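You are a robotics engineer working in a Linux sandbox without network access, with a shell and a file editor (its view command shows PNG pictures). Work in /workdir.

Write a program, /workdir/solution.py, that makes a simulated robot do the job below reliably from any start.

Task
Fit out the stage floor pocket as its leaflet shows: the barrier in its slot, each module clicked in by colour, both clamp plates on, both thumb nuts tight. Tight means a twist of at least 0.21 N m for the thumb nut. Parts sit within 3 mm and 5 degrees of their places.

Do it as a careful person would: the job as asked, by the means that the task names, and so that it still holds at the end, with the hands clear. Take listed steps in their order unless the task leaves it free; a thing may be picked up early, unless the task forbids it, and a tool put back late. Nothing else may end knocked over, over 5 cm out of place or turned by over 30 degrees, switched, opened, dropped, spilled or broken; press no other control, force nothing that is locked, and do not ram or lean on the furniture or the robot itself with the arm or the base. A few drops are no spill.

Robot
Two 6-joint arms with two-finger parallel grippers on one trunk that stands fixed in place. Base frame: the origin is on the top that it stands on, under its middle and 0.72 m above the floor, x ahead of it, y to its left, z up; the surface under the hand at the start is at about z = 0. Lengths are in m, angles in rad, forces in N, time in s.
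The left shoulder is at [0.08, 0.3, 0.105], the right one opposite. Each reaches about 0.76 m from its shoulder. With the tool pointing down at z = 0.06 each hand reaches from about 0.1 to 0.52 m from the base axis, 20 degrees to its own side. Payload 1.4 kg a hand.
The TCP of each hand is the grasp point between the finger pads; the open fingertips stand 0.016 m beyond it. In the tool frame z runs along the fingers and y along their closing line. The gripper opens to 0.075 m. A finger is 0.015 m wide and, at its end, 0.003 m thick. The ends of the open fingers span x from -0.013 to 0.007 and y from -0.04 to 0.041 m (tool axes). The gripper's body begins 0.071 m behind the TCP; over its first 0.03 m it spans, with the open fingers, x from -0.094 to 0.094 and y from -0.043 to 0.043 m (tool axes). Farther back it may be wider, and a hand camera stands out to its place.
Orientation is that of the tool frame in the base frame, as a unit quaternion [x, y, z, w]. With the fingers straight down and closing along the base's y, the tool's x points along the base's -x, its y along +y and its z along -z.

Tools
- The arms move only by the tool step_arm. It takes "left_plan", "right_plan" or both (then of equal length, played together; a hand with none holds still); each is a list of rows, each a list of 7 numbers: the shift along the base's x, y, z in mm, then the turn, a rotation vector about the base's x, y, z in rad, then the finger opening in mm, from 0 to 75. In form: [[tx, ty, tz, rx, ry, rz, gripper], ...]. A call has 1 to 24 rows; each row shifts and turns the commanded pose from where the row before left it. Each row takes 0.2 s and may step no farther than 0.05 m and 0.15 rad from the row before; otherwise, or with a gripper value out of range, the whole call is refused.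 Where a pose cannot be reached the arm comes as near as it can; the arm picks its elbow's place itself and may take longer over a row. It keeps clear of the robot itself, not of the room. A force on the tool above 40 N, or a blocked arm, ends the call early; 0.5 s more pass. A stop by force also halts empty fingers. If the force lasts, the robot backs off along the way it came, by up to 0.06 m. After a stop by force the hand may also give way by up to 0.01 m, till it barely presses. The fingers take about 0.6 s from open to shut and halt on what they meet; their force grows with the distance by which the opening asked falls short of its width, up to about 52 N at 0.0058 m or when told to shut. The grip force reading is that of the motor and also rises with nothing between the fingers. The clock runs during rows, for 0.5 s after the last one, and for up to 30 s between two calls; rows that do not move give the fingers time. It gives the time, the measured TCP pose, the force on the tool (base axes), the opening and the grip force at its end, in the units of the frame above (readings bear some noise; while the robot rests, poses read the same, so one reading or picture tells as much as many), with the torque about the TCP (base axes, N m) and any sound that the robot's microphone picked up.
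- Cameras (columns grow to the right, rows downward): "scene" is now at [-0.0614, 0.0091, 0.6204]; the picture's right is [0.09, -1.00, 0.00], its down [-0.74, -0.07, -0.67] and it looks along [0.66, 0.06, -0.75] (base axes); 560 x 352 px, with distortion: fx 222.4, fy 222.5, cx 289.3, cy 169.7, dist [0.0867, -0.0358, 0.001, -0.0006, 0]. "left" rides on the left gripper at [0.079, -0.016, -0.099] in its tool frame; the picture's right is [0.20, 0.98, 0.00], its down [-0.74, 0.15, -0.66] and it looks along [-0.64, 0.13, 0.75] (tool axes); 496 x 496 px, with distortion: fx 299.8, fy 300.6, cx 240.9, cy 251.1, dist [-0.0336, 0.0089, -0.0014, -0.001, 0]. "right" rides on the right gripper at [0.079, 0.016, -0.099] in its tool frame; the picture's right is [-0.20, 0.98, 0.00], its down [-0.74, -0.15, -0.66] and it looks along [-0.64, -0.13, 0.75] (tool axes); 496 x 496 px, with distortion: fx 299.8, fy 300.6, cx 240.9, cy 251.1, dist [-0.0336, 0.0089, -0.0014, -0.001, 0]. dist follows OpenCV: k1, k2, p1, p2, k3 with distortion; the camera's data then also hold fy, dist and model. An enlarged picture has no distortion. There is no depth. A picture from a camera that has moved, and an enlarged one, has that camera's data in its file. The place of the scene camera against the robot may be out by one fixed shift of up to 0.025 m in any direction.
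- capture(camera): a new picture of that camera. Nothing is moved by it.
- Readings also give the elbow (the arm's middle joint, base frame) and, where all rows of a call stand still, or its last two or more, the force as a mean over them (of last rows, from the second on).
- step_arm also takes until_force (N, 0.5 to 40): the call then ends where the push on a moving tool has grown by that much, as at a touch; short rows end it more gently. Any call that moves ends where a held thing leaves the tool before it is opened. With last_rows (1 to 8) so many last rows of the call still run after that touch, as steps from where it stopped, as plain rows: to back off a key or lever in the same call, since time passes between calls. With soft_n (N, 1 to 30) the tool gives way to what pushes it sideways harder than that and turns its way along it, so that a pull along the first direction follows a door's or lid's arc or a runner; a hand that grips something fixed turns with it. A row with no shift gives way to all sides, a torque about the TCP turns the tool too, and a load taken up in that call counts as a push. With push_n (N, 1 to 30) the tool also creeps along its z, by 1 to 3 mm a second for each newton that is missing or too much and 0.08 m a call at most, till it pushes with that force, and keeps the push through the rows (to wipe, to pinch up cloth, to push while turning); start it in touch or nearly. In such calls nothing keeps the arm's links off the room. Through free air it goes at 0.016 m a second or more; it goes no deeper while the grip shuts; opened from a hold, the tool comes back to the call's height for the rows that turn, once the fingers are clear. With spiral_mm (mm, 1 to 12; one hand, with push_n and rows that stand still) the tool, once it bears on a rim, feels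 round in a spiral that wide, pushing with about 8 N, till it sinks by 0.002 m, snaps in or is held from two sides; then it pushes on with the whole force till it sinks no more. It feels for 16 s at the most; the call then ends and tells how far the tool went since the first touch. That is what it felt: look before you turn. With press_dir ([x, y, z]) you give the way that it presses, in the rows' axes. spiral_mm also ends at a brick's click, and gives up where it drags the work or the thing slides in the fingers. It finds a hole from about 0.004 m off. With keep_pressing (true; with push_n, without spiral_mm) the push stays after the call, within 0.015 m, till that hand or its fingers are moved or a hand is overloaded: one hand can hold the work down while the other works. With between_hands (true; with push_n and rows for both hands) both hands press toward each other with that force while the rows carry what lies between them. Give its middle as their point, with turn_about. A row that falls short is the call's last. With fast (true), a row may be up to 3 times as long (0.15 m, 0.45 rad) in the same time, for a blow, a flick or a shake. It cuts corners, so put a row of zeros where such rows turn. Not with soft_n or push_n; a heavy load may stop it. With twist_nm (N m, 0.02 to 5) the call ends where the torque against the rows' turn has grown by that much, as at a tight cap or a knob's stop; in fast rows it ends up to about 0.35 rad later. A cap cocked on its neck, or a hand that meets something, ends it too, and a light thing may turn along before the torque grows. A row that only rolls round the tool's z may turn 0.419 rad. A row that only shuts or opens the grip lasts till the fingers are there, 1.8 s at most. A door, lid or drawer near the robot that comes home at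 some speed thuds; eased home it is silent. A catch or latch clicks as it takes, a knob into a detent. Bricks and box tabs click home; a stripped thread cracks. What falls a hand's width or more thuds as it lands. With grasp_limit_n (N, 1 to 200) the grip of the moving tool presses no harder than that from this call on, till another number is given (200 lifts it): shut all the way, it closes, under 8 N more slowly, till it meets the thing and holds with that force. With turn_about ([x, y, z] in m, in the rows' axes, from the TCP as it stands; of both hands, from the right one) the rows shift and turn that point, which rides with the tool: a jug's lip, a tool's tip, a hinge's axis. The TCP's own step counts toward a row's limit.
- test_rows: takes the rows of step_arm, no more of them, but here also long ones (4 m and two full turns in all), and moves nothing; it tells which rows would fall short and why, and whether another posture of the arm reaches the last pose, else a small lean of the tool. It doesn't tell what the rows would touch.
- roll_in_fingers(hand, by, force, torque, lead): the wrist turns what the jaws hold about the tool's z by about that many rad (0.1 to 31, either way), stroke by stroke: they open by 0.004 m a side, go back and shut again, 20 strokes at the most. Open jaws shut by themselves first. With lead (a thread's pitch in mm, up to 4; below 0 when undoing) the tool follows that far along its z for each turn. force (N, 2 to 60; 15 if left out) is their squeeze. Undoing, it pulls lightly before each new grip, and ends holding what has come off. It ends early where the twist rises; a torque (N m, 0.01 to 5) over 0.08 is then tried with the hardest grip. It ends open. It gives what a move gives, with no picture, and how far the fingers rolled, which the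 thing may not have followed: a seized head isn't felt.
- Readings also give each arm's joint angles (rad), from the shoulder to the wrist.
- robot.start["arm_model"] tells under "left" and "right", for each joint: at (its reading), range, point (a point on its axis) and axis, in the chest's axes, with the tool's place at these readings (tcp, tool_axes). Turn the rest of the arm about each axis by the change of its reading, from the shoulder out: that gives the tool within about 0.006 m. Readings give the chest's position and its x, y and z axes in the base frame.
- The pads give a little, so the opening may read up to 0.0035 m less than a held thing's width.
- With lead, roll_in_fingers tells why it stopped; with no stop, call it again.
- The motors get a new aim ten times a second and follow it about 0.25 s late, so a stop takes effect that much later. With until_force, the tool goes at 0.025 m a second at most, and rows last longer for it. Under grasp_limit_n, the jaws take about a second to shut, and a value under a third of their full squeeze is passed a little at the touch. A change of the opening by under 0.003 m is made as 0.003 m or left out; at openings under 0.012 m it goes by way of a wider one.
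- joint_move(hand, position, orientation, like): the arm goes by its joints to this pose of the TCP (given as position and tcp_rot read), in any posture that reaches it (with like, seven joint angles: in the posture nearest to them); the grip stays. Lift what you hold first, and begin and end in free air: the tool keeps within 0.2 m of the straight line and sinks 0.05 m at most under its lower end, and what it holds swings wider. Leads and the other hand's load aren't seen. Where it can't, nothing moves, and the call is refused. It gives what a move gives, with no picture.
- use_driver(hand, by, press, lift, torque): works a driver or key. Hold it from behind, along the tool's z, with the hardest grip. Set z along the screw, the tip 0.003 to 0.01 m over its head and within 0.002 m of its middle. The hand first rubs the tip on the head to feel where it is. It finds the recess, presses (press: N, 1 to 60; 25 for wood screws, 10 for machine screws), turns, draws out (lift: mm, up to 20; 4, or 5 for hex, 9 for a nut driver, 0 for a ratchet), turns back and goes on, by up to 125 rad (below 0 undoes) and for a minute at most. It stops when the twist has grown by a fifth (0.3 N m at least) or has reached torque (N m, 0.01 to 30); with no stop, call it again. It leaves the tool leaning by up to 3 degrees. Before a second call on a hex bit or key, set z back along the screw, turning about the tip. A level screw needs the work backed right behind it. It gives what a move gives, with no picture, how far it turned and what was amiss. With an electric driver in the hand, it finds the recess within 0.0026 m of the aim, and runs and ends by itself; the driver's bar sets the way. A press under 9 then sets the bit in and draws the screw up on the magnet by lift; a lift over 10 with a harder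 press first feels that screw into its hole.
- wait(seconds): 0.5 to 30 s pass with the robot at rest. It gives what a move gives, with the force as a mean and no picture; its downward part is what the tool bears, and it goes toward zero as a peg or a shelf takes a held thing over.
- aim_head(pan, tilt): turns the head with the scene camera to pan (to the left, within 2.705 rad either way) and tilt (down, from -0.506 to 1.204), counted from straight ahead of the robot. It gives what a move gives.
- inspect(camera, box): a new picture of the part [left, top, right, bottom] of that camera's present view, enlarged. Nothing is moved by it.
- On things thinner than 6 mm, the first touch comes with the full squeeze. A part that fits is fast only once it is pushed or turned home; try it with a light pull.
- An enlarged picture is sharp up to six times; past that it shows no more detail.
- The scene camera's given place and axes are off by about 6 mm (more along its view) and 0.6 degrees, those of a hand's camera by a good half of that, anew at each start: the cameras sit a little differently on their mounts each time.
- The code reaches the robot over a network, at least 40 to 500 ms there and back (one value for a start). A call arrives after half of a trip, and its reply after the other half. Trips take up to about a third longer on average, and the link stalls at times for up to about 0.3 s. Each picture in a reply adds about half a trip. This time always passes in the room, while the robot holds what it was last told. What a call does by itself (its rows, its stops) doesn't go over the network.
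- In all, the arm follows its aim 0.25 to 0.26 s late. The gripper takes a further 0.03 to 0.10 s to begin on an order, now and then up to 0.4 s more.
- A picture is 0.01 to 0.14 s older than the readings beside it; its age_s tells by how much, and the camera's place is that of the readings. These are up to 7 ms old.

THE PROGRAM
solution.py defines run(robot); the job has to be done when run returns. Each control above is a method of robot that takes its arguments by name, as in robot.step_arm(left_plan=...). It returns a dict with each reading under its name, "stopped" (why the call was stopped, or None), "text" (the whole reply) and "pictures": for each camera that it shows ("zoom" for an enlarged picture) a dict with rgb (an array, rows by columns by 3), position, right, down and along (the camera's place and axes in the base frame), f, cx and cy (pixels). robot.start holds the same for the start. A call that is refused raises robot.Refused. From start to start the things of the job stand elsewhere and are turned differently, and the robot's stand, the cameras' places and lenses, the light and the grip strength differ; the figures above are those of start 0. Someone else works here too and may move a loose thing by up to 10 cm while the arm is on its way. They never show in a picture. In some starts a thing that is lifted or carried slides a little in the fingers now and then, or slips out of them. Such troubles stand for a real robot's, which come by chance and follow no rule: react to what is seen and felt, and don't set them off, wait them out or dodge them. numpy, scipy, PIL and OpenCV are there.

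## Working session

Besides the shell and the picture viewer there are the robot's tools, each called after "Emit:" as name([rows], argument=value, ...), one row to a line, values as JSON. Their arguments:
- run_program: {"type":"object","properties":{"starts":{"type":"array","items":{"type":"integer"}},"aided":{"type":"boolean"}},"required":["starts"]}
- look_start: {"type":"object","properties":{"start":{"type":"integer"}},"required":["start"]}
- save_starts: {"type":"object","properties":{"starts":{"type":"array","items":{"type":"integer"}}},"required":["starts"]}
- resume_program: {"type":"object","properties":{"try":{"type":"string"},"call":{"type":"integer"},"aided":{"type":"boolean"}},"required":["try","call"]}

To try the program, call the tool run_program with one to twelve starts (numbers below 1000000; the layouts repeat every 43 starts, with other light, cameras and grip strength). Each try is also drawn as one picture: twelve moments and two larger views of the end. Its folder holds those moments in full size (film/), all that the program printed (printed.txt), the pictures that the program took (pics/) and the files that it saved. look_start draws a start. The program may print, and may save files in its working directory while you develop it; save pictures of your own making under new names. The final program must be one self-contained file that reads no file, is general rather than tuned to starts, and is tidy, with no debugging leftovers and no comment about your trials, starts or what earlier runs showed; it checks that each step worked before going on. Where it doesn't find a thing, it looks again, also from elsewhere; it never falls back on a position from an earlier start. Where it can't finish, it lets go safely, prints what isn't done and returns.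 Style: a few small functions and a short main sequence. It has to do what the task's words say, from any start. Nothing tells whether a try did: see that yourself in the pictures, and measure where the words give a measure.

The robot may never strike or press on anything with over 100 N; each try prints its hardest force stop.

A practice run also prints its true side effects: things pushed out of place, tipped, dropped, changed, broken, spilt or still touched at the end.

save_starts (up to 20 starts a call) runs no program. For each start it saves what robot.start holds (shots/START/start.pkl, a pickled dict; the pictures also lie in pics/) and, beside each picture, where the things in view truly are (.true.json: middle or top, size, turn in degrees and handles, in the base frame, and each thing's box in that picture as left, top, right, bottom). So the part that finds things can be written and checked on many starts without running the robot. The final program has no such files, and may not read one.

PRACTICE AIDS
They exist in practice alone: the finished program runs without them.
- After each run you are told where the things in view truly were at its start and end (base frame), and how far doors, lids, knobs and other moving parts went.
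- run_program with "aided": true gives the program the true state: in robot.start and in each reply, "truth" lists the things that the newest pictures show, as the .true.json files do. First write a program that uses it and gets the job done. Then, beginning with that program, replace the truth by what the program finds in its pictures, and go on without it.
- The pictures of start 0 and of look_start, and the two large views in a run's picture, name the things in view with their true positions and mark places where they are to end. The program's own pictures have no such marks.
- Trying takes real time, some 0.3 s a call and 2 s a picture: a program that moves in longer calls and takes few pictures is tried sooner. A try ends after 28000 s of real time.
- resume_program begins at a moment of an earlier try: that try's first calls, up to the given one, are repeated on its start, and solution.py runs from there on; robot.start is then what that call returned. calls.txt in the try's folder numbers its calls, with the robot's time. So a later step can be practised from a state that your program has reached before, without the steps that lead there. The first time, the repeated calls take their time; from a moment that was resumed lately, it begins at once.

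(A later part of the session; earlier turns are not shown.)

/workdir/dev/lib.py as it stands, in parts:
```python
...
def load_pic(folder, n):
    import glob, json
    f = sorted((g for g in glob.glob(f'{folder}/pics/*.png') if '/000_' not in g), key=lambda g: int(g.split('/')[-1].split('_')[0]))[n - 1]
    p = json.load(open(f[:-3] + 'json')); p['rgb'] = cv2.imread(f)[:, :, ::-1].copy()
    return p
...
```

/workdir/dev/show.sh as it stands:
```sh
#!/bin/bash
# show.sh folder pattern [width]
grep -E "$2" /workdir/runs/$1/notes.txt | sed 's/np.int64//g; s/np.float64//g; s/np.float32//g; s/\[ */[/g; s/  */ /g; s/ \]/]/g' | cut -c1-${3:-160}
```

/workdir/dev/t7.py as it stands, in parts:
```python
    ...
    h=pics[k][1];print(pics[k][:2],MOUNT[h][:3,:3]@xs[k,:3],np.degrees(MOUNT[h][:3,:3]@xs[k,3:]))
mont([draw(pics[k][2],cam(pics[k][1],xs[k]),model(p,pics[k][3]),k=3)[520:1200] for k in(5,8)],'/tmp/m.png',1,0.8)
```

Emit:
run_program(starts=[1,3,9,12], aided=true)

```text
start 1: the program ran to its end; ended at 1209 s after 914 calls; force stops 0; side effects: none; picture: runs/019_start1/film.png
truly, at the start (base frame, m): red barrier middle [0.213, 0.204, 0.027], turned -98.0 degrees; clamp plate middle [0.455, 0.49, 0.02], turned -90.0 degrees; clamp plate middle [0.455, -0.09, 0.02], turned -90.0 degrees; red audio module middle [0.206, -0.145, 0.017], turned 115.0 degrees; blue audio module middle [0.173, 0.44, 0.017], turned -72.0 degrees; yellow audio module middle [0.372, 0.534, 0.023], turned -95.0 degrees; green audio module middle [0.218, 0.061, 0.017], turned -25.0 degrees; orange power module middle [0.307, 0.41, 0.017], turned -40.0 degrees; white power module middle [0.302, 0.001, 0.017], turned -151.0 degrees; white power module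 middle [0.292, 0.482, 0.023], turned -54.0 degrees; orange power module middle [0.379, 0.019, 0.017], turned 104.0 degrees; thumb nut middle [0.377, 0.605, 0.009], turned 83.0 degrees; thumb nut middle [0.341, -0.109, 0.009], turned 46.0 degrees; batten rest middle [0.455, -0.09, 0.008], turned -90.0 degrees; batten rest middle [0.455, 0.49, 0.008], turned -90.0 degrees; slotted block middle [0.213, 0.204, 0.01], turned -98.0 degrees
truly, at the end (base frame, m): red barrier middle [0.38, 0.201, 0.045], turned -90.0 degrees; clamp plate middle [0.427, 0.199, 0.074], turned 94.0 degrees; clamp plate middle [0.169, 0.018, 0.004], turned 154.0 degrees; red audio module middle [0.334, 0.298, 0.048], turned -180.0 degrees; blue audio module middle [0.334, 0.242, 0.047], turned -90.0 degrees; yellow audio module middle [0.334, 0.158, 0.047], turned 89.0 degrees; green audio module middle [0.334, 0.102, 0.048], turned -90.0 degrees; white power module middle [0.426, 0.158, 0.047], turned -90.0 degrees; orange power module middle [0.426, 0.102, 0.047], turned 180.0 degrees; thumb nut middle [0.377, 0.605, 0.009], turned 83.0 degrees; thumb nut middle [0.341, -0.109, 0.009], turned 46.0 degrees; slotted block middle [0.214, 0.204, 0.01], turned -98.0 degrees; floor pocket middle [0.38, 0.2, 0.043], turned -90.0 degrees; batten rest middle [0.455, -0.09, 0.008], turned -90.0 degrees
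Trying again: the orange module has slipped out of the fingers.
Trying again: the dark plate has slipped out of the fingers.
Trying again: the dark plate does not drop over the modules.
Trying again: the pocket is not where it was seen.
Trying again: the pocket is not where it was seen.
Trying again: the pocket is not where it was seen.
cpu 106 MB 357

start 3: the program ran to its end; ended at 1837 s after 1040 calls; force stops 0; side effects: none; picture: runs/019_start3/film.png
truly, at the start (base frame, m): red barrier middle [0.209, -0.01, 0.027], turned -78.0 degrees; clamp plate middle [0.468, 0.277, 0.02], turned -89.0 degrees; clamp plate middle [0.433, -0.325, 0.02], turned -89.0 degrees; red audio module middle [0.303, -0.297, 0.017], turned 69.0 degrees; blue audio module middle [0.21, 0.161, 0.017], turned 37.0 degrees; yellow audio module middle [0.23, 0.31, 0.023], turned -61.0 degrees; green audio module middle [0.196, -0.198, 0.017], turned -58.0 degrees; orange power module middle [0.26, 0.229, 0.017], turned 5.0 degrees; white power module middle [0.367, -0.286, 0.023], turned -78.0 degrees; white power module middle [0.328, 0.259, 0.017], turned -103.0 degrees; orange power module middle [0.366, -0.187, 0.017], turned -118.0 degrees; thumb nut middle [0.25, 0.374, 0.009], turned 119.0 degrees; thumb nut middle [0.191, -0.353, 0.009], turned 124.0 degrees; batten rest middle [0.433, -0.325, 0.008], turned -89.0 degrees; batten rest middle [0.468, 0.277, 0.008], turned -89.0 degrees; floor pocket middle [0.38, 0.0, 0.043], turned -90.0 degrees
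truly, at the end (base frame, m): red barrier middle [0.384, -0.001, 0.045], turned -91.0 degrees; clamp plate middle [0.43, -0.003, 0.064], turned -91.0 degrees; clamp plate middle [0.338, -0.002, 0.064], turned -91.0 degrees; red audio module middle [0.34, 0.097, 0.047], turned -91.0 degrees; blue audio module middle [0.339, 0.041, 0.047], turned 179.0 degrees; yellow audio module middle [0.337, -0.043, 0.047], turned -91.0 degrees; green audio module middle [0.336, -0.099, 0.047], turned -91.0 degrees; orange power module middle [0.432, 0.095, 0.047], turned 179.0 degrees; white power module middle [0.429, -0.045, 0.047], turned -1.0 degrees; white power module middle [0.431, 0.039, 0.047], turned -91.0 degrees; orange power module middle [0.428, -0.101, 0.047], turned -1.0 degrees; thumb nut middle [0.43, -0.003, 0.076], turned 102.0 degrees; thumb nut middle [0.321, 0.007, 0.076], turned 114.0 degrees
Trying again: the orange module is not where it was seen.
Trying again: the purple nut is not in its seat.
Stopped: the purple nut is not to be found. Not fitted: purple nut.
cpu 117 MB 347

start 9: the program ran to its end; ended at 582 s after 570 calls; force stops 0; side effects: none; picture: runs/019_start9/film.png
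truly, at the start (base frame, m): red barrier middle [0.306, -0.257, 0.027], turned -56.0 degrees; clamp plate middle [0.243, 0.126, 0.02], turned -47.0 degrees; clamp plate middle [0.684, -0.319, 0.02], turned -48.0 degrees; red audio module middle [0.41, -0.496, 0.017], turned -84.0 degrees; blue audio module middle [0.205, -0.108, 0.017], turned 144.0 degrees; yellow audio module middle [0.069, -0.154, 0.017], turned -6.0 degrees; green audio module middle [0.382, -0.407, 0.017], turned -84.0 degrees; orange power module middle [0.274, -0.011, 0.017], turned -62.0 degrees; white power module middle [0.524, -0.448, 0.017], turned -155.0 degrees; white power module middle [0.172, -0.169, 0.017], turned 53.0 degrees; orange power module middle [0.505, -0.366, 0.017], turned 178.0 degrees; thumb nut middle [0.209, 0.059, 0.009], turned -25.0 degrees; thumb nut middle [0.619, -0.472, 0.009], turned 112.0 degrees; batten rest middle [0.243, 0.126, 0.008], turned -47.0 degrees; slotted block middle [0.306, -0.257, 0.01], turned -56.0 degrees; floor pocket leaflet middle [0.62, 0.008, 0.133], turned -55.0 degrees
truly, at the end (base frame, m): clamp plate middle [0.243, 0.126, 0.02], turned -47.0 degrees; clamp plate middle [0.684, -0.319, 0.02], turned -48.0 degrees; red audio module middle [0.41, -0.496, 0.017], turned -84.0 degrees; blue audio module middle [0.205, -0.108, 0.017], turned 144.0 degrees; yellow audio module middle [0.069, -0.154, 0.017], turned -6.0 degrees; green audio module middle [0.382, -0.407, 0.017], turned -84.0 degrees; orange power module middle [0.373, -0.054, 0.048], turned 135.0 degrees; white power module middle [0.534, -0.444, 0.017], turned -156.0 degrees; white power module middle [0.172, -0.169, 0.017], turned 53.0 degrees; orange power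 module middle [0.277, -0.543, 0.023], turned -166.0 degrees; thumb nut middle [0.209, 0.059, 0.009], turned -25.0 degrees; thumb nut middle [0.619, -0.472, 0.009], turned 112.0 degrees; slotted block middle [0.309, -0.255, 0.01], turned -56.0 degrees; floor pocket middle [0.41, -0.156, 0.043], turned -45.0 degrees; batten rest middle [0.243, 0.126, 0.008], turned -47.0 degrees
Trying again: there is no free way.
Trying again: the white module is not where it was seen.
Trying again: there is no free way.
Trying again: the white module is not where it was seen.
Trying again: there is no room for the white module on the table.
Trying again: the white module is not where it was seen.
cpu 59 MB 320

start 12: the program ran to its end; ended at 1773 s after 1214 calls; force stops 1, the hardest at 40 N; side effects: none; picture: runs/019_start12/film.png
truly, at the start (base frame, m): red barrier middle [0.215, -0.01, 0.027], turned -96.0 degrees; clamp plate middle [0.443, 0.341, 0.02], turned -83.0 degrees; clamp plate middle [0.523, -0.316, 0.02], turned -114.0 degrees; red audio module middle [0.126, -0.16, 0.017], turned -165.0 degrees; blue audio module middle [0.216, 0.16, 0.017], turned 40.0 degrees; yellow audio module middle [0.186, 0.257, 0.017], turned 146.0 degrees; green audio module middle [0.26, -0.2, 0.017], turned 38.0 degrees; orange power module middle [0.337, 0.174, 0.017], turned 164.0 degrees; white power module middle [0.399, -0.219, 0.017], turned -85.0 degrees; white power module middle [0.261, 0.257, 0.023], turned -55.0 degrees; orange power module middle [0.34, -0.204, 0.017], turned 77.0 degrees; thumb nut middle [0.326, 0.267, 0.009], turned 120.0 degrees; thumb nut middle [0.286, -0.36, 0.009], turned -19.0 degrees; batten rest middle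 [0.443, 0.341, 0.008], turned -83.0 degrees; batten rest middle [0.523, -0.316, 0.008], turned -114.0 degrees; floor pocket middle [0.38, 0.0, 0.043], turned -90.0 degrees
truly, at the end (base frame, m): red barrier middle [0.38, 0.0, 0.045], turned -90.0 degrees; clamp plate middle [0.335, 0.001, 0.064], turned 90.0 degrees; clamp plate middle [0.426, 0.0, 0.064], turned -90.0 degrees; red audio module middle [0.334, 0.098, 0.047], turned 90.0 degrees; blue audio module middle [0.334, 0.042, 0.047], turned 90.0 degrees; yellow audio module middle [0.334, -0.042, 0.047], turned 180.0 degrees; green audio module middle [0.334, -0.098, 0.047], turned 0.0 degrees; orange power module middle [0.426, 0.098, 0.047], turned 90.0 degrees; white power module middle [0.426, -0.042, 0.047], turned 90.0 degrees; white power module middle [0.426, 0.042, 0.047], turned 180.0 degrees; orange power module middle [0.426, -0.098, 0.047], turned 0.0 degrees; thumb nut middle [0.426, 0.0, 0.076], turned 99.0 degrees; thumb nut middle [0.334, 0.0, 0.076], turned 104.0 degrees
Trying again: something is in the way of the yellow module.
The pocket is fitted out.
cpu 109 MB 291
```

```bash
cd /workdir; ls runs | tail -5; for s in 1 3 9 12; do echo "== $s"; dev/show.sh 019_start$s "DONE|TROUBLE|reply|screwed" 150; done
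```

```text
018_start3
019_start1
019_start12
019_start3
019_start9
== 1
91 p34 137s DONE red barrier [-1. 0. 45. -0. 0.]
277 p52 305s DONE orange module [-98. 46. 47. 0. 0.]
333 p62 383s DONE white module [-42. 46. 48. -1. 1.]
357 p68 423s DONE white module [42. 46. 48. -0. 2.]
378 p71 455s reply right stopped in row 8 (right hand): the held thing left the tool; the commanded pose is now the measured one ['heard: thud', 'stop
378 p71 455s TROUBLE the orange module has slipped out of the fingers
425 p88 518s DONE orange module [98. 46. 47. 0. 0.]
479 p99 594s DONE red module [-98. -47. 48. -0. 2.]
545 p114 681s DONE blue module [-42. -46. 47. -0. 0.]
569 p120 718s DONE yellow module [42. -46. 47. -1. 0.]
630 p130 814s DONE green module [98. -46. 48. -0. 1.]
687 p138 906s reply left None ['left hand out of reach, approached as far as the arm can: row 23 (row 23: joint 4 at its end (1 is at the shoulder); s
690 p139 912s reply left stopped in row 4 (left hand): the held thing left the tool; the commanded pose is now the measured one ['stopped in row 4 (le
690 p139 912s TROUBLE the dark plate has slipped out of the fingers
763 p164 1025s TROUBLE the dark plate does not drop over the modules
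814 p180 1087s TROUBLE the pocket is not where it was seen
845 p185 1126s TROUBLE the pocket is not where it was seen
901 p202 1188s TROUBLE the pocket is not where it was seen
== 3
90 p34 167s DONE red barrier [-1. 0. 45. -0. 0.]
164 p43 278s TROUBLE the orange module is not where it was seen
234 p59 397s DONE orange module [-98. 46. 47. 0. 0.]
304 p75 518s DONE white module [-42. 46. 47. -0. 1.]
333 p81 571s DONE white module [42. 46. 47. 0. 0.]
437 p103 719s DONE orange module [98. 46. 47. 0. 1.]
488 p113 816s DONE red module [-98. -46. 47. -0. 0.]
542 p123 896s DONE blue module [-42. -46. 47. 0. 0.]
568 p129 938s DONE yellow module [42. -46. 48. -0. 1.]
629 p140 1035s DONE green module [98. -46. 47. -0. 0.]
672 p151 1119s DONE dark plate [-1. 45. 64. -0. 0.]
709 p161 1184s DONE dark plate [-0. -46. 64. -0. 0.]
861 p168 1515s reply left stopped in row 11 (left hand): the torque grew by the amount asked; the commanded pose is now the measured one ['stopped in 
867 p168 1526s reply left stopped in row 4 (left hand): the torque grew by the amount asked; the commanded pose is now the measured one ['stopped in r
867 p168 1526s screwed 2185.40 True
870 p168 1531s DONE purple nut [0.2 46. 76. 13. 0.]
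956 p185 1678s TROUBLE the purple nut is not in its seat
== 9
82 p30 132s DONE red barrier [-0.7 -0.7 45. 0. 0.]
211 p41 240s TROUBLE there is no free way
283 p52 328s DONE orange module [-98.3 46. 48. 0. 2.]
304 p54 355s TROUBLE the white module is not where it was seen
377 p57 405s reply right None ["right hand out of reach, approached as far as the arm can: row 2 (row 2: the arm would meet the robot's body; short by
395 p57 405s TROUBLE there is no free way
432 p68 464s TROUBLE the white module is not where it was seen
512 p72 516s reply right None ["right hand out of reach, approached as far as the arm can: row 1 (row 1: the arm would meet the robot's body; short by
512 p72 516s TROUBLE there is no room for the white module on the table
514 p72 518s reply right None ["right hand out of reach, approached as far as the arm can: row 1 (row 1: the arm would meet the robot's body; short by
567 p83 577s TROUBLE the white module is not where it was seen
== 12
78 p30 113s DONE red barrier [0. 0. 45. -0. 0.]
150 p44 218s DONE orange module [-98. 46. 47. 0. 0.]
209 p54 314s DONE white module [-42. 46. 47. 0. 1.]
271 p64 410s DONE white module [42. 46. 47. 1. 1.]
338 p80 510s DONE orange module [98. 46. 47. 0. 0.]
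366 p82 534s reply right None ["right hand out of reach, approached as far as the arm can: row 4 (row 4: the arm would meet the robot's body; short by
367 p82 535s reply right None ["right hand out of reach, approached as far as the arm can: row 1 (row 1: the arm would meet the robot's body; short by
436 p94 635s DONE red module [-98. -46. 47. 0. 0.]
492 p104 707s DONE blue module [-42. -46. 47. 0. 0.]
552 p110 767s TROUBLE something is in the way of the yellow module
670 p124 900s DONE yellow module [42. -46. 48. 0. 1.]
736 p138 994s DONE green module [98. -46. 47. 0. 1.]
758 p144 1018s reply right stopped in row 3 (right hand): the force on the tool passed its limit at 40 N (the readings are from after the stop); the c
768 p148 1030s DONE dark plate [0. 46. 64. -0. 0.]
798 p156 1075s DONE dark plate [-1. -47. 64. 0. 0.]
1059 p163 1471s reply left stopped in row 4 (left hand): the torque grew by the amount asked; the commanded pose is now the measured one ['stopped in 
1065 p163 1478s reply left stopped in row 3 (left hand): the torque grew by the amount asked; the commanded pose is now the measured one ['stopped in 
1065 p163 1478s screwed 2166.66 True
1068 p163 1482s DONE purple nut [0. 46. 76. 8. 0.]
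1201 p170 1752s reply right stopped in row 6 (right hand): the torque grew by the amount asked; the commanded pose is now the measured one ['stopped i
1208 p170 1760s reply right stopped in row 3 (right hand): the torque grew by the amount asked; the commanded pose is now the measured one ['stopped i
1208 p170 1760s screwed 2173.72 True
1211 p170 1764s DONE purple nut [-0. -46. 76. 14. 0.]
```

View /workdir/runs/019_start12/film.png

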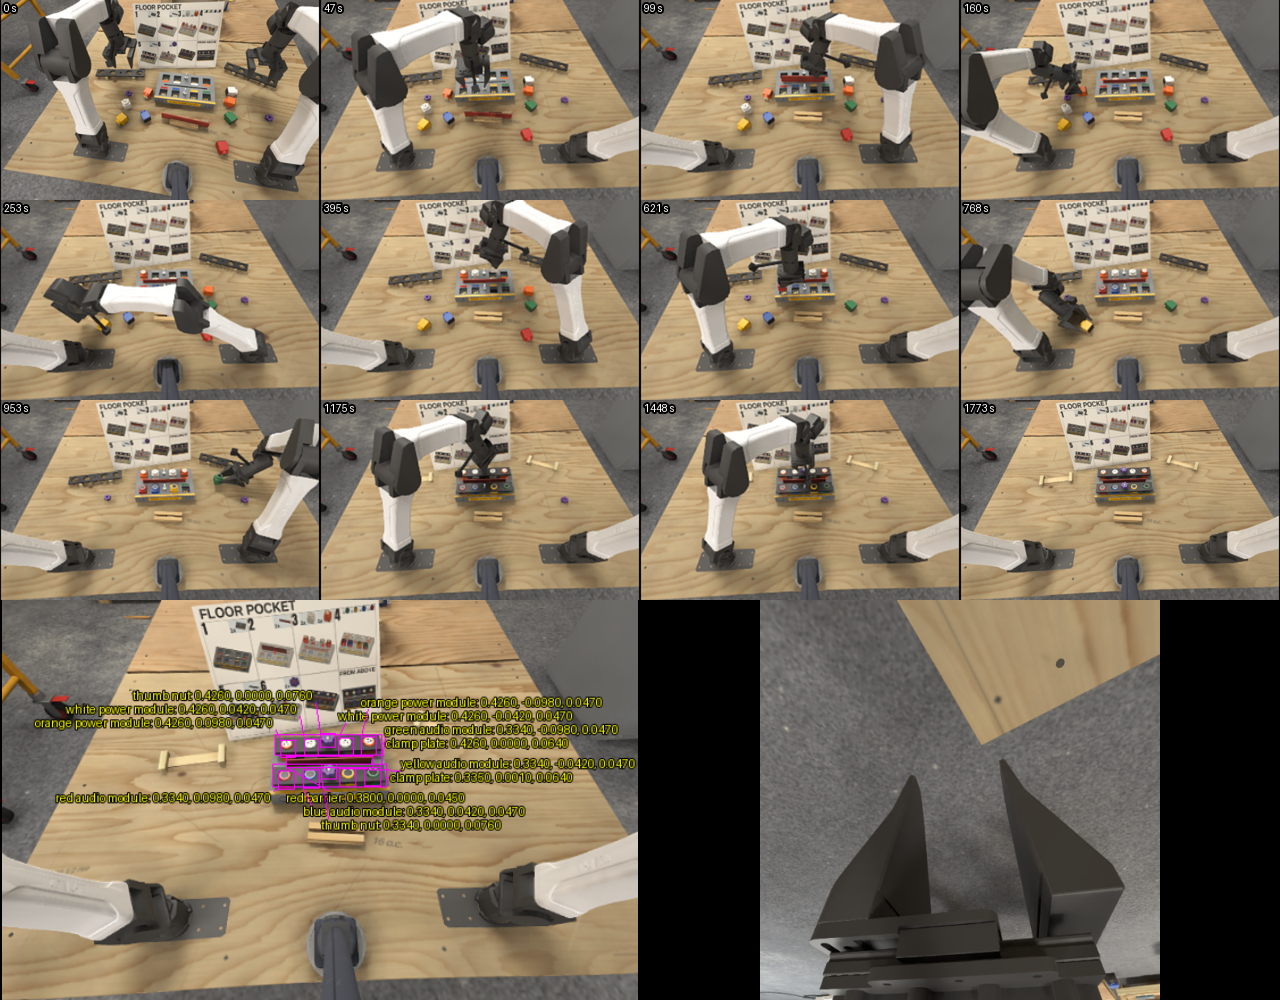

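```bash
cd /workdir && dev/show.sh 019_start3 "." 170 | awk '$1>=870' | grep -v " pocket \| route " | head -60
```

```text
870 p168 1531s DONE purple nut [0.2 46. 76. 13. 0.]
870 p168 1531s CHECKPOINT 12
887 p168 1540s plan purple nut 39 1:28:0.4+2.7
891 p169 1556s spot purple nut 0.82264984 0.8552632 76 [-2.19 4.5 -2.36 0.04 -0.06 1.12]
893 p170 1560s spot purple nut 0.8113675 0.9039013 76 [3.51 -3.04 2.99 0.04 -0.08 -0.38]
894 p170 1562s at grip [0.55 -1.73 -1.45 -0.6 0.01 0.16]
895 p170 1564s closed 29.90 29.00 57.30 [1.02 -1.8 -1.73 -0.57 0.02 0.11]
897 p171 1566s grasp purple nut 0.7817085 0.8648649 76 29.90 [0.34 0.36 0.97 -0.01 0.39 0.01] [-0.02 0.09 1.64 1.23 2.61 0.03]
900 p172 1572s grasp purple nut 0.8338688 0.8648649 75 29.90 [0.03 -0. 0.03 -0. 0.01 0.] [-0.78 -0.33 1.17 0.85 2.16 -0.1]
900 p172 1572s sight [10.1 -44.8 108.9 -0.8 -1.1 30.7] true [8.8 -43.9 117. 30. 2.]
902 p173 1575s grasp purple nut 0.86566275 0.88 75 29.90 [0.06 0.01 0.04 -0. -0. 0.] [-0.67 -0.33 1.03 1.32 2.06 0.08]
902 p173 1575s sight [-0.5 -42.1 96.7 0.3 -0.1 29.7] true [-1.3 -41. 105. 29. 2.]
904 p174 1579s sight [0.9 -45.2 87.6 0.4 0.3 29.7] true [-0.2 -44. 95. 29. 2.]
904 p174 1579s putt 0 [0.91 0.76 1.56] 3.20
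907 p175 1584s sight [-8.4 -50.6 88.1 0.1 1.5 30.3] true [-9.1 -49.2 95. 30. 2.]
907 p175 1584s putt 1 [-8.45 -4.58 2.07] 3.20
910 p176 1590s sight [-7.8 -49.4 88. 0.6 1.7 30.3] true [-8.2 -48.1 95. 30. 2.]
910 p176 1590s putt 2 [-7.81 -3.43 2.02] 2.50
913 p177 1596s sight [-6.2 -47.8 87.8 0.7 1.6 30.] true [-7.2 -47.1 95. 30. 2.]
913 p177 1596s putt 3 [-6.24 -1.75 1.79] 3.70
916 p178 1602s sight [1. -41.6 87.5 1.8 0.6 29.5] true [0.7 -41. 95. 29. 3.]
916 p178 1602s putt 4 [0.97 4.37 1.55] 4.90
919 p179 1608s sight [-4.1 -48. 87.7 0.2 1.1 29.8] true [-4.2 -47.1 95. 30. 1.]
919 p179 1608s putt 5 [-4.11 -1.99 1.74] 4.20
922 p180 1613s sight [-2.2 -45.4 87.4 0.5 0.7 30.] true [-3.2 -45.1 95. 30. 1.]
922 p180 1613s putt 6 [-2.24 0.56 1.43] 3.50
925 p181 1618s sight [-2.1 -45.3 87.7 1.2 1.1 29.9] true [-2.2 -45. 95. 30. 2.]
925 p181 1618s putt 7 [-2.06 0.72 1.66] 4.70
928 p182 1623s sight [-2.2 -45.4 87.6 0.9 0.7 29.6] true [-3.2 -45.1 95. 29. 2.]
928 p182 1623s putt 8 [-2.21 0.64 1.56] 5.90
931 p183 1628s sight [5.9 -36.7 87.3 1.7 -0.9 29.5] true [4.6 -35.9 96. 29. 3.]
931 p183 1628s putt 9 [5.89 9.31 1.3] 7.00
934 p184 1635s sight [-13.4 -69.3 77.1 -3.4 2.8 30.5] true [-13.8 -67.3 83. 30. 3.]
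934 p184 1635s putt 10 [-13.38 -23.31 -8.92] 6.30
938 p184 1643s CHECKPOINT onstud
938 p184 1643s stroke left 7.38 25 -1.00
956 p185 1678s TROUBLE the purple nut is not in its seat
960 p186 1687s follow 0.8431098 [1.5 5. -0. -0. 0. -0.8]
968 p193 1690s head view 6 0.87292737 1667 [-16.42 1.28 9.93 0.12 -0.92 -0.66]
968 p193 1690s found purple nut None None
1017 p202 1819s follow 0.8370212 [-0.8 0.9 0. -0. 0. 0.]
1028 p212 1822s head view 9 0.8730922 1665 [-13.61 0.23 8.45 0.3 -0.88 -0.56]
1028 p212 1822s found purple nut None None
1029 p213 1822s follow 0.8706418 [-0.9 0.3 0. 0. 0. 0.1]
1040 p223 1831s head view 9 0.86264 1664 [-14.01 0.55 11.22 0.1 -0.61 -0.53]
1040 p223 1831s found purple nut None None
```

```bash
cd /workdir && dev/show.sh 019_start1 "." 190 | awk '$1>=660 && $1<830' | grep -v " found " | head -90
```

```text
662 p134 860s plan dark plate 28 0:13:5.9+2.9
663 p134 860s route right 20 900 0
666 p134 870s route left 20 900 0
668 p135 875s spot dark plate 0.8675758 0.9873641 247 [5.06 -10.76 17.19 -0.23 0.59 -0.62]
668 p135 875s plan dark plate 10 0:16:0.5+2.5
669 p135 875s route left 20 900 0
672 p136 885s spot dark plate 1.0012479 0.96968514 215 [0.89 -0.37 0.97 -0.19 0.54 -0.58]
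674 p137 887s spot dark plate 0.93903464 0.95362395 206 [0.11 -0.2 0.07 -0.31 -0. -0.03]
675 p137 889s at grip [0.56 0.73 8.99 1.2 0.46 0.16]
677 p137 892s closed 47.60 48.00 59.80 [-1.42 2.02 -2.4 0.25 -0. -0.24]
679 p138 894s grasp dark plate 0.81238693 0.89801157 163 47.60 [1.12 -0.06 1.43 0.09 -0.26 -0.39] [2.47 -0.57 -0.03 1.1 0.38 -0.44]
685 p138 894s route left 20 330 150
687 p138 906s reply left None ['left hand out of reach, approached as far as the arm can: row 23 (row 23: joint 4 at its end (1 is at the shoulder); short by 0.004 m and 0.035 rad)']
689 p139 910s pocket left 0.7790177 552 [-1.74 -0.56 0.95 0.13 0.04 0.07]
689 p139 910s grasp dark plate 0.7702638 0.91759515 161 47.60 [0.17 -0.08 0.04 0.01 -0.04 -0.05] [0.91 -0.39 -0.88 0.38 0.37 -0.16]
689 p139 910s sight [7. 47.9 113. 1.3 -0.3 -178.6] true [7. 48. 117. 1. 1.]
690 p139 912s reply left stopped in row 4 (left hand): the held thing left the tool; the commanded pose is now the measured one ['stopped in row 4 (left hand): the held thing left the tool; 
690 p139 912s TROUBLE the dark plate has slipped out of the fingers
692 p139 912s plan dark plate 18 0:12:5.7+2.9
695 p139 912s route left 20 900 120
698 p140 921s pocket left 0.9119497 159 [0.91 -0.69 -0.96 0.28 0.43 0.27]
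698 p140 921s spot dark plate 0.9266032 0.93564355 202 [2.89 3.08 -0.18 -0.19 -0.05 -0.34]
700 p141 923s pocket left 0.78352404 123 [3.03 4.55 -1.87 0.16 0.11 -0.16]
700 p141 923s spot dark plate 0.8741157 0.95372903 198 [3.04 5.35 -1.83 0.06 -0.03 0.11]
701 p141 925s at grip [-0.37 -0.64 1.04 0.08 -0.06 -0.23]
702 p141 927s closed 47.40 48.00 60.30 [-0.54 -0. 0.83 -0.11 -0.14 -0.06]
704 p142 929s grasp dark plate 0.9290766 0.95759064 175 47.40 [0.06 -0.14 0.47 -0.03 -0.18 -0.02] [0.64 -0.42 -0.36 -0.05 0.11 -0.16]
707 p142 929s route left 20 900 120
709 p143 934s pocket left 0.8128608 508 [0.39 -1.79 0.03 0.16 0.21 -0.36]
709 p143 934s grasp dark plate 0.90054584 0.92951363 175 47.40 [0.06 -0.07 0.06 0.01 -0. -0.04] [0.57 -0.28 -0.61 -0.02 0.23 -0.18]
709 p143 934s sight [-1.1 49.3 115.8 1.7 -0.3 0.1] true [-1. 50. 121. -0. 1.]
711 p144 937s pocket left 0.7618029 468 [-2.17 -0.01 1.51 0.42 -0.01 0.31]
711 p144 937s grasp dark plate 0.9508937 0.9921689 174 47.40 [0.15 -0.13 -0.03 0.01 0.03 -0.05] [0.47 -0.26 -0.5 -0.16 0.21 -0.14]
711 p144 937s sight [-0.4 47.9 98.2 0.8 -0.2 0.8] true [0. 49. 102. 1. 0.]
713 p145 940s pocket left 0.72449327 451 [0.34 0.35 0.78 0.05 -0.02 0.1]
713 p145 940s sight [0.8 47.2 92.9 0.9 -0.1 -0.2] true [1. 48. 97. -0. 0.]
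713 p145 940s putt 0 [0.84 1.24 6.91] 3.20
716 p146 945s pocket left 0.7096758 458 [0.97 -0.58 0.35 -0.02 -0.26 -0.22]
716 p146 945s sight [0.9 47.3 92.8 1.2 -0.5 -0.3] true [1. 48. 97. -0. 1.]
716 p146 945s putt 1 [0.89 1.26 6.82] 3.20
719 p147 950s pocket left 0.74270445 456 [0.07 -0.28 0.49 -0.04 -0.19 -0.06]
719 p147 950s sight [1. 47.4 92.8 1.2 -0.5 -0.1] true [1. 48. 97. -0. 1.]
719 p147 950s putt 2 [1. 1.43 6.77] 4.40
722 p148 955s pocket left 0.7291385 455 [0.79 -0.39 0.09 0.07 -0.01 -0.13]
722 p148 955s sight [0.9 47.5 92.8 1.2 -0.5 -0.] true [1. 48. 97. -0. 1.]
722 p148 955s putt 3 [0.92 1.53 6.85] 5.60
725 p149 960s pocket left 0.7601573 463 [0.07 0.02 0.01 0.01 0.06 0.01]
725 p149 960s sight [0.9 47.6 92.9 1.3 -0.5 0.] true [1. 48. 97. -0. 1.]
725 p149 960s putt 4 [0.93 1.62 6.89] 6.80
728 p150 965s pocket left 0.7380939 474 [-0.23 0.03 -0.05 0. -0.06 -0.02]
728 p150 965s sight [0.8 47.7 92.8 1.6 -0.6 0.] true [1. 48. 97. -0. 1.]
728 p150 965s putt 5 [0.84 1.66 6.85] 7.00
731 p151 970s pocket left 0.73521334 484 [-1.76 0.64 0.06 0.06 -0.03 0.37]
731 p151 970s sight [-8.3 48.4 92.9 1.4 0.5 0.3] true [-8. 49. 97. 1. 1.]
731 p151 970s putt 6 [-8.3 2.4 6.9] 7.00
734 p152 977s pocket left 0.7671279 480 [2.68 -0.51 -0.71 -0.25 0.16 -0.31]
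734 p152 977s sight [20.3 44.3 92.2 0.6 -2.8 -1.] true [20. 45. 97. -1. 0.]
734 p152 977s putt 7 [20.31 -1.73 6.25] 6.30
738 p153 986s pocket left 0.7483642 452 [-1.19 -0.04 0.69 0.27 -0.21 0.12]
738 p153 986s sight [2.4 48.4 86. 0.5 -2.3 -0.] true [2. 49. 90. -0. 3.]
738 p153 986s putt 8 [2.39 2.42 0.03] 5.60
741 p154 990s pocket left 0.7790753 459 [-1.32 0.13 -0.14 0.04 0.09 0.09]
741 p154 990s sight [-1.7 48.6 86.3 0.2 -0.6 0.3] true [-1. 49. 90. -0. 4.]
741 p154 990s putt 9 [-1.67 2.65 0.26] 6.80
744 p155 995s pocket left 0.73696065 445 [1.55 -0.03 -0.76 -0.28 0.06 -0.2]
744 p155 995s sight [8. 44.3 85.3 0.7 -0.7 -0.7] true [8. 45. 89. -1. 4.]
744 p155 995s putt 10 [7.96 -1.7 -0.7] 6.10
747 p156 1001s pocket left 0.7731807 421 [0.44 -0.6 0.52 0.28 -0.02 -0.01]
747 p156 1001s sight [-1.5 46.3 77.2 -0.4 0.4 -0.3] true [-1. 47. 81. -0. 1.]
747 p156 1001s putt 11 [-1.51 0.34 -8.75] 5.40
749 p157 1004s pocket left 0.78320634 405 [-0.26 -0.33 -0.08 0.08 0.27 -0.13]
749 p157 1004s sight [-1.4 46.3 77.3 1.5 0. -0.2] true [-1. 47. 81. -0. 1.]
751 p158 1007s pocket left 0.78353995 413 [-2.09 0.96 -0.14 0.03 0.09 0.3]
751 p158 1007s sight [-1.2 46.3 77.1 1.1 0. 0.3] true [-1. 47. 81. -0. 0.]
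753 p159 1010s pocket left 0.7718866 406 [-0.52 0.84 0.22 -0. -0.13 0.32]
753 p159 1010s sight [-1.1 46.5 76.7 1. -0.2 -0.3] true [-1. 47. 81. -0. 0.]
755 p160 1013s pocket left 0.7804297 407 [0.37 -0.73 -0.08 0.01 0.01 -0.27]
755 p160 1013s sight [-0.9 46.5 76.7 1.3 -0.2 0.1] true [0. 47. 81. -0. 0.]
757 p161 1016s pocket left 0.7863353 411 [-0.05 0.45 -0.18 -0.01 0.09 0.25]
757 p161 1016s sight [-0.6 46.5 76.8 0.6 -0.1 -0.7] true [0. 47. 81. -1. 0.]
759 p162 1019s pocket left 0.7992063 416 [0.13 -0.4 0.09 0.02 -0.06 -0.32]
759 p162 1019s sight [-0.1 46.5 76.7 1. -0.3 0.4] true [0. 47. 81. 1. 0.]
761 p163 1022s pocket left 0.80368364 414 [0.41 0.53 0.68 -0.1 -0.26 0.27]
761 p163 1022s sight [0.2 46.5 76.6 0.6 -0.2 -1.2] true [1. 47. 80. -1. 0.]
763 p164 1025s pocket left 0.7833262 418 [-0.15 -0.81 -0.03 0.02 -0.04 -0.23]
763 p164 1025s sight [0.5 46.5 76.6 1.1 -0.2 1.8] true [1. 47. 81. 2. 0.]
763 p164 1025s TROUBLE the dark plate does not drop over the modules
768 p164 1028s route left 20 900 150
771 p165 1035s grasp dark plate 0.93055445 0.9453269 174 47.40 [-0.1 -0.01 -0.24 -0. -0.17 0.08] [0.38 -0.07 -0.52 0.15 -0.31 0.2]
772 p165 1039s laid [-0.83 -0.28 -0.25 -0.24 0.13 -0.82]
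```

View /workdir/runs/019_start1/film.png

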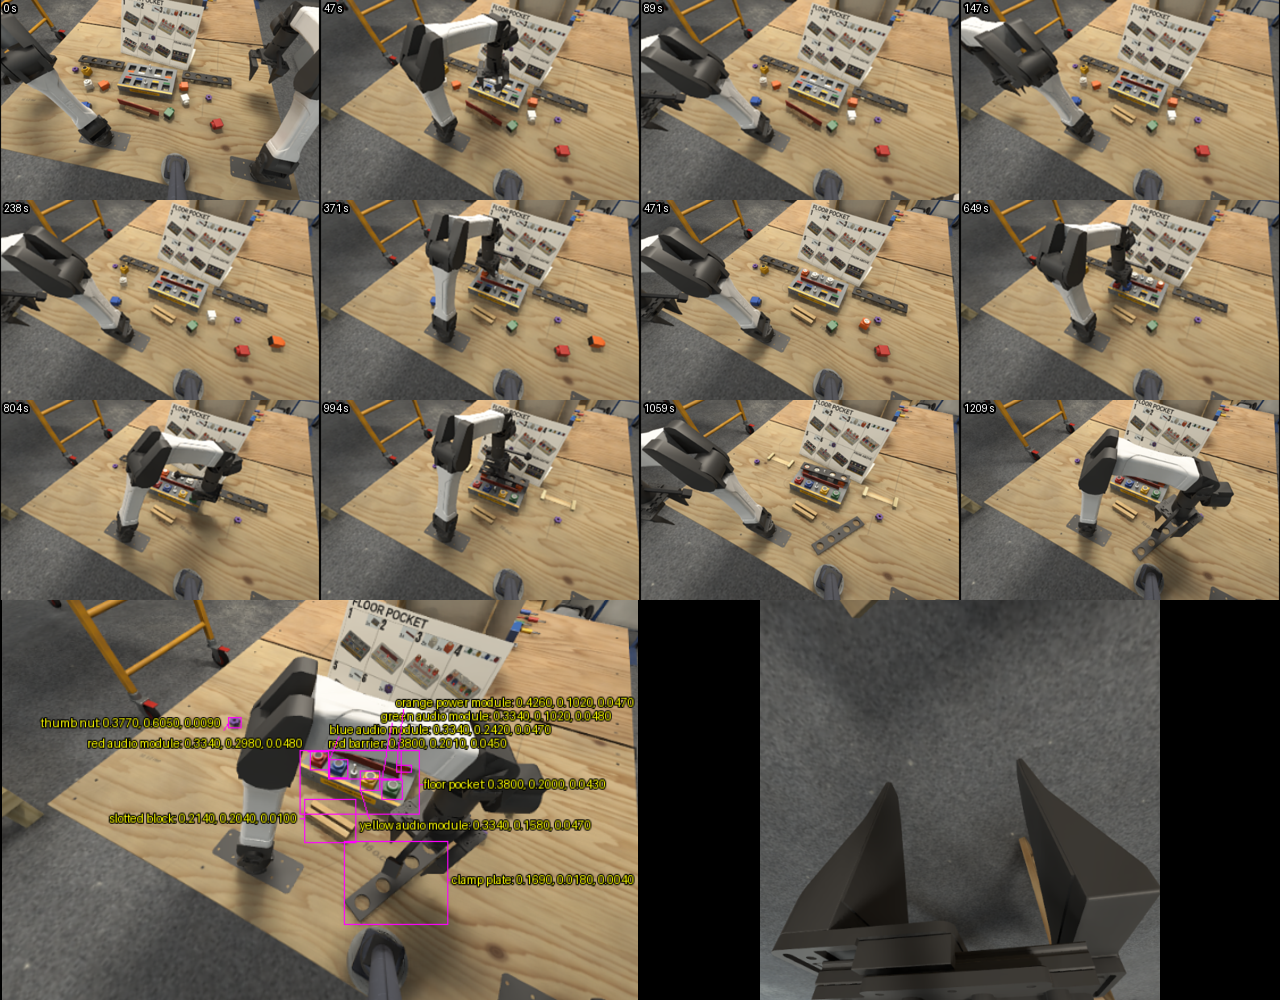

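```bash
cd /workdir && dev/show.sh 019_start9 "." 170 | awk '$1>=82' | grep -v " pocket \| found\|head view" | head -90
```

```text
82 p30 132s seated red barrier 0.9677419 0.97408295 155 [-0.21 -0.76 -0.79 -0.02 0.15 0.1] 1.21
82 p30 132s DONE red barrier [-0.7 -0.7 45. 0. 0.]
82 p30 132s CHECKPOINT 1
102 p30 132s route right 20 900 150
123 p30 144s plan orange module 110 1:124:0.3+1.3 1:81:1.8+1.8 1:3:1.2+0.2
126 p30 144s route right 20 900 120
129 p31 158s detect 0.9190711 [0.93]
129 p31 158s spot orange module 0.9190711 0.9007092 141 [-0.24 -0.59 1.6 1.22 -0.22 0.65]
131 p32 160s detect 0.93656975 [0.94]
131 p32 160s spot orange module 0.93656975 0.9019316 140 [-0.93 -0.46 0.62 0.47 -0.35 -0.14]
132 p32 163s at grip [-0.47 -1.4 -0.92 -0.1 0.14 0.18]
133 p32 165s closed 45.10 46.00 50.20 [-0.72 -1.21 -1.17 -0.06 0.11 0.7]
135 p33 167s grasp orange module 0.8731986 0.8800536 120 45.10 [-0.08 0.24 0.45 0.04 0.16 0.13] [-0.06 0.21 -0.06 -0.16 3.38 0.31]
139 p33 167s route right 20 900 150
142 p34 175s grasp orange module 0.8233143 0.84182006 120 45.10 [0.05 0. -0.01 0.01 -0. 0.] [-0.02 -0.16 0.1 0.69 0.01 0.51]
143 p34 179s laid [-1.42 -0.13 0.76 -0.22 0.34 -0.03]
154 p34 184s plan orange module 41 1:81:0.8+2.0 1:3:1.5+0.2
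155 p34 184s route right 20 900 0
157 p35 189s detect 0.72583604 [0.75]
157 p35 189s spot orange module 0.72583604 0.8372388 167 [3.32 -2.1 -0.99 -0.51 -0.87 0.05]
159 p36 192s detect 0.5800793 [0.56, -0.02]
159 p36 192s spot orange module 0.5800793 0.78518516 135 [2.52 -2.97 -1.27 -0.24 0.38 -0.23]
160 p36 194s at grip [-0.26 1.1 -0.89 0.21 -0.3 0.36]
161 p36 196s closed 33.00 34.00 50.10 [-0.13 1.37 -0.95 0.36 -0.26 0.32]
163 p37 198s grasp orange module 0.8666667 0.84166664 120 33.00 [0.5 0.49 -0.02 -0.1 0.57 0.13] [0.73 0.63 -0.24 -0.5 0.73 0.34]
166 p37 198s route right 20 900 150
169 p38 209s grasp orange module 0.84166664 0.8333333 120 33.00 [0.07 -0.01 -0.1 0. -0.03 0.] [0.23 -0.23 -0.51 0.03 -0.21 0.48]
170 p38 212s laid [0.25 2.87 -1.28 0.84 -0.4 -0.1]
191 p38 217s plan orange module 24 1:81:0.6+1.8 1:3:1.2+0.2
193 p38 217s route right 20 900 90
196 p39 230s detect 0.8827304 [0.88]
196 p39 230s spot orange module 0.8827304 0.9573194 143 [-0.58 4.79 -2.83 0.99 -0.11 0.27]
198 p40 233s detect 0.6336012 [0.64, -0.16]
198 p40 233s spot orange module 0.6336012 0.89616555 135 [-2.2 3.68 -1.66 0.84 -0.17 -0.32]
199 p40 236s at grip [-1.98 0.44 -1.89 -0.09 -0.21 0.32]
200 p40 238s closed 33.20 34.00 50.30 [-1.27 0.41 -1.96 -0.11 -0.41 0.33]
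202 p41 240s grasp orange module 0.94166666 0.8512397 120 33.20 [0.41 0.52 -0.72 0.02 -0.21 0.09] [1.71 0.46 0.66 -0.33 2.46 0.65]
211 p41 240s TROUBLE there is no free way
214 p41 246s route right 20 900 0
216 p42 248s grasp orange module 0.9164983 0.8360656 120 33.20 [0.03 0. -0.04 -0. -0. 0.] [1.24 -0.2 1.37 -0.41 2.63 0.81]
217 p42 251s laid [-0.83 -0.27 -2.17 0.81 0.08 -0.61]
236 p42 260s plan orange module 18 1:81:0.6+1.9 1:13:1.2+0.2
237 p42 260s route right 20 900 0
239 p43 264s detect 0.8567867 [0.86]
239 p43 264s spot orange module 0.8567867 0.96503496 143 [2.39 3.54 -2.71 0.89 -0.07 -0.55]
241 p44 267s detect 0.64018655 [0.7, -0.23, -0.32]
241 p44 267s spot orange module 0.64018655 0.90853703 135 [-2.1 -4.04 2.08 -0.12 -0.1 0.7]
242 p44 270s at grip [-0.12 -1.55 -0.23 -0.11 0.08 -0.13]
243 p44 271s closed 33.00 34.00 49.80 [0.42 -1.7 -0.37 -0.16 -0.09 -0.09]
245 p45 274s grasp orange module 0.94166666 0.80833334 120 33.00 [1.52 0.32 -1.49 0.02 0.04 0.08] [3.25 0.51 0.09 -0.5 3.46 0.28]
247 p45 274s route right 20 900 120
250 p46 281s grasp orange module 0.8926087 0.8923448 120 33.00 [0.08 -0. 0.08 -0.01 0.04 0.] [0.15 0.08 0.12 -0.32 0.19 0.13]
251 p46 285s laid [-0.2 -3.19 0.45 -1.12 0.75 -0.29]
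255 p46 290s plan orange module 2 1:13:0.0+0.2
258 p46 290s route right 20 900 120
261 p47 297s detect 0.835375 [0.84]
261 p47 297s spot orange module 0.835375 0.92814374 167 [4. -1.63 0.36 -0.03 0.07 0.03]
263 p48 300s detect 0.7666047 [0.77]
263 p48 300s spot orange module 0.7666047 0.9063179 141 [3.26 -1.29 0.21 -0.55 -0.02 -0.33]
264 p48 303s at grip [-0.15 -1.12 -1.07 -0.38 0.5 -0.25]
265 p48 305s closed 33.00 34.00 50.00 [0.27 -0.85 -1.2 -0.32 0.41 -0.24]
267 p49 307s grasp orange module 0.9327096 0.9327731 119 33.00 [-0.08 0.21 -0.14 0.11 -0.04 -0.08] [-0.07 0.21 -0.2 0.17 -0.09 -0.32]
271 p49 307s route right 20 900 150
273 p50 313s grasp orange module 0.90402323 0.88765526 119 33.00 [0.05 0.03 0.01 -0. 0.01 0.] [0.18 0.19 -0.21 -0.16 -0.08 0.04]
273 p50 313s sight [-91. 42.7 70. -2.5 0.5 90.2] true [-91.2 43.1 93. 0. 2.]
275 p51 315s grasp orange module 0.9382555 0.9128254 119 33.00 [0.01 0.06 -0.01 -0. -0.02 0.] [0.25 0.13 -0.53 0.03 -0.36 0.43]
275 p51 315s sight [-95.9 43.8 43.8 -1.2 1. 90.1] true [-96.2 43.8 67. 0. 0.]
277 p52 318s sight [-97.7 45.7 36.7 -0.2 0.2 89.6] true [-97.6 45.3 60. 0. 1.]
277 p52 318s putt 0 [0.26 -0.27 -6.79] 3.20
279 p52 323s pressed 12 [0.21 0.07 16.3] [-1.05 -0.65 0.59 0.09 0. 0.01]
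283 p52 328s DONE orange module [-98.3 46. 48. 0. 2.]
283 p52 328s CHECKPOINT 2
286 p52 328s route right 20 900 120
296 p52 337s plan white module 38 0:82:1.1+6.9 1:18:1.4+1.1
298 p52 337s route left 20 900 250
302 p53 353s detect 0.63184404 []
302 p53 353s spot white module 0.63184404 0.9550724 112 [-2.21 2.62 0.2 -0.57 -0.51 -0.85]
304 p54 355s detect -0.03230758 []
304 p54 355s spot white module -0.03230758 0.23249844 140 [19.99 -175.53 0.21 0.04 0.1 -2.67]
304 p54 355s TROUBLE the white module is not where it was seen
309 p54 360s route left 20 900 250
353 p54 374s plan white module 95 1:125:0.3+1.5 1:49:1.7+1.9 1:16:1.2+1.2
354 p54 374s route right 20 900 0
356 p55 386s detect 1.0020093 [1.0]
356 p55 386s spot white module 1.0020093 0.9230769 169 [1.22 -7.27 -1.55 -1.35 -1.64 -0.09]
358 p56 389s detect 0.69557774 [0.7]
358 p56 389s spot white module 0.69557774 0.8203125 128 [3.98 -0.04 -0.21 -0.07 -0.38 -0.39]
359 p56 392s at grip [-0.33 0.35 -0.54 0.03 -0.12 0.05]
360 p56 394s closed 45.10 46.00 49.90 [0.21 0.47 -0.81 0.08 -0.24 0.08]
362 p57 396s grasp white module 0.7070164 0.7915 115 45.10 [-0.44 0.16 -0.1 -0.01 0.52 -0.11] [-0.55 0.17 0.09 -0.12 2.48 -0.18]
```

```bash
cd /workdir && cat mont.py; cat > dev/pm.py <<'EOF'
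"""pm.py FOLDER n n n ... -> /tmp/m.png montage of program pictures"""
import sys, glob, cv2, numpy as np
folder = '/workdir/runs/' + sys.argv[1]
files = sorted((g for g in glob.glob(f'{folder}/pics/*.png') if '/000_' not in g), key=lambda g: int(g.split('/')[-1].split('_')[0]))
ims = []
for n in sys.argv[2:]:
    im = cv2.imread(files[int(n) - 1]); k = 420 / im.shape[0]; im = cv2.resize(im, None, fx=k, fy=k)[:, :420]
    im = np.pad(im, ((0, 0), (0, 420 - im.shape[1]), (0, 0)))
    cv2.putText(im, n, (5, 20), 0, .7, (0, 255, 255), 2); ims.append(im)
while len(ims) % 3 and len(ims) > 3: ims.append(ims[0] * 0)
cv2.imwrite('/tmp/m.png', np.vstack([np.hstack(ims[k:k + 3]) for k in range(0, len(ims), 3)]))
EOF
python3 dev/pm.py 019_start9 53 54 57 67 68 83; dev/show.sh 019_start9 "." 230 | awk '$1>=362' | grep -v " found\|head view" | head -60
```

```text
import sys
from PIL import Image
def mont(files,out,cols=2,scale=1.0):
    ims=[Image.open(f).convert('RGB') if isinstance(f,str) else Image.fromarray(f) for f in files]
    ims=[i.resize((int(i.width*scale),int(i.height*scale)),Image.LANCZOS) for i in ims]
    w=max(i.width for i in ims);h=max(i.height for i in ims)
    rows=(len(ims)+cols-1)//cols
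    M=Image.new('RGB',(w*cols,h*rows))
    for k,i in enumerate(ims): M.paste(i,((k%cols)*w,(k//cols)*h))
    M.save(out)
if __name__=='__main__':
    mont(sys.argv[4:],sys.argv[1],int(sys.argv[2]),float(sys.argv[3]))
362 p57 396s grasp white module 0.7070164 0.7915 115 45.10 [-0.44 0.16 -0.1 -0.01 0.52 -0.11] [-0.55 0.17 0.09 -0.12 2.48 -0.18]
375 p57 396s route right 20 230 0
377 p57 405s reply right None ["right hand out of reach, approached as far as the arm can: row 2 (row 2: the arm would meet the robot's body; short by 0.003 m and 0.035 rad)"]
395 p57 405s TROUBLE there is no free way
398 p57 412s route right 20 900 0
400 p58 417s grasp white module 0.7968955 0.8775252 115 45.10 [0.01 0.02 0.06 0. 0.02 -0.] [0.06 0.08 -0.11 -0.3 1.91 -0.24]
401 p58 420s laid [2.23 -0.72 -2.19 -0.82 -0.86 -0.14]
408 p58 430s route right 20 900 0
411 p59 436s follow 0.8516796 [0.7 1.1 0. 0.1 -0. 0.1]
424 p66 438s plan white module 32 0:82:1.2+6.7 1:11:1.4+1.2
426 p66 438s route left 20 900 250
430 p67 462s detect 0.6508744 []
430 p67 462s spot white module 0.6508744 0.88253015 113 [-2.71 2.62 0.16 -0.65 -0.49 -1.56]
432 p68 464s detect -0.03120482 []
432 p68 464s spot white module -0.03120482 0.25077724 140 [26.86 -186.92 0.12 0.02 -0.08 3.18]
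432 p68 464s TROUBLE the white module is not where it was seen
437 p68 469s route left 20 900 250
481 p68 483s plan white module 95 1:125:0.3+1.5 1:49:1.7+1.9 1:16:1.2+1.2
482 p68 483s route right 20 900 0
485 p69 496s detect 0.9064008 [0.92]
485 p69 496s spot white module 0.9064008 0.92537314 134 [0.35 -6.99 -2.13 -1.32 -1.69 -0.25]
487 p70 500s detect 0.59319216 [0.6]
487 p70 500s spot white module 0.59319216 0.7890625 128 [4.38 0.77 0.87 0. -0.19 -0.26]
488 p70 502s at grip [-1.06 -0.27 -2.64 -0.05 0.03 -0.13]
489 p70 504s closed 45.10 46.00 50.40 [-0.71 -0.21 -2.62 -0.03 -0. -0.15]
491 p71 506s grasp white module 0.8344864 0.85066545 113 45.10 [-0.55 0.16 0.47 -0.14 0.6 0.15] [-0.68 0.13 0.76 -0.26 1.97 0.38]
509 p71 506s route right 11.41 230 250
511 p72 514s grasp white module 0.7143371 0.87156457 113 45.10 [0.07 0.02 0.07 -0. 0.03 -0.] [0.81 0.08 -0.51 -0.19 1.86 -0.44]
512 p72 516s reply right None ["right hand out of reach, approached as far as the arm can: row 1 (row 1: the arm would meet the robot's body; short by 0.008 m and 0.035 rad)"]
512 p72 516s laid [-2.46 -5.25 25.4 -0.3 -0.08 -0.69]
512 p72 516s TROUBLE there is no room for the white module on the table
514 p72 518s reply right None ["right hand out of reach, approached as far as the arm can: row 1 (row 1: the arm would meet the robot's body; short by 0.014 m and 0.017 rad)"]
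532 p72 524s route right 20 900 0
534 p73 529s grasp white module 0.88888264 0.88752055 114 45.10 [0.01 0.01 0.08 -0. -0.03 0.01] [-0.44 -0.05 0.36 -0.05 -0.52 0.4]
535 p73 532s laid [-0.42 -0.77 -2.19 -0.24 0.46 -0.07]
542 p73 542s route right 20 900 0
545 p74 548s follow 0.8421468 [0.4 1.1 0. 0. -0. 0.1]
558 p81 550s plan white module 32 0:82:1.2+6.7 1:11:1.4+1.2
561 p81 550s route left 20 900 250
565 p82 575s detect 0.6357355 []
565 p82 575s spot white module 0.6357355 0.9193315 114 [-2.89 1.78 -0.09 -0.68 -0.26 -1.48]
567 p83 577s detect 0.01687333 []
567 p83 577s spot white module 0.01687333 0.22295928 140 [15.41 -187.38 2.56 -0.05 -0.19 -5.34]
567 p83 577s TROUBLE the white module is not where it was seen
```

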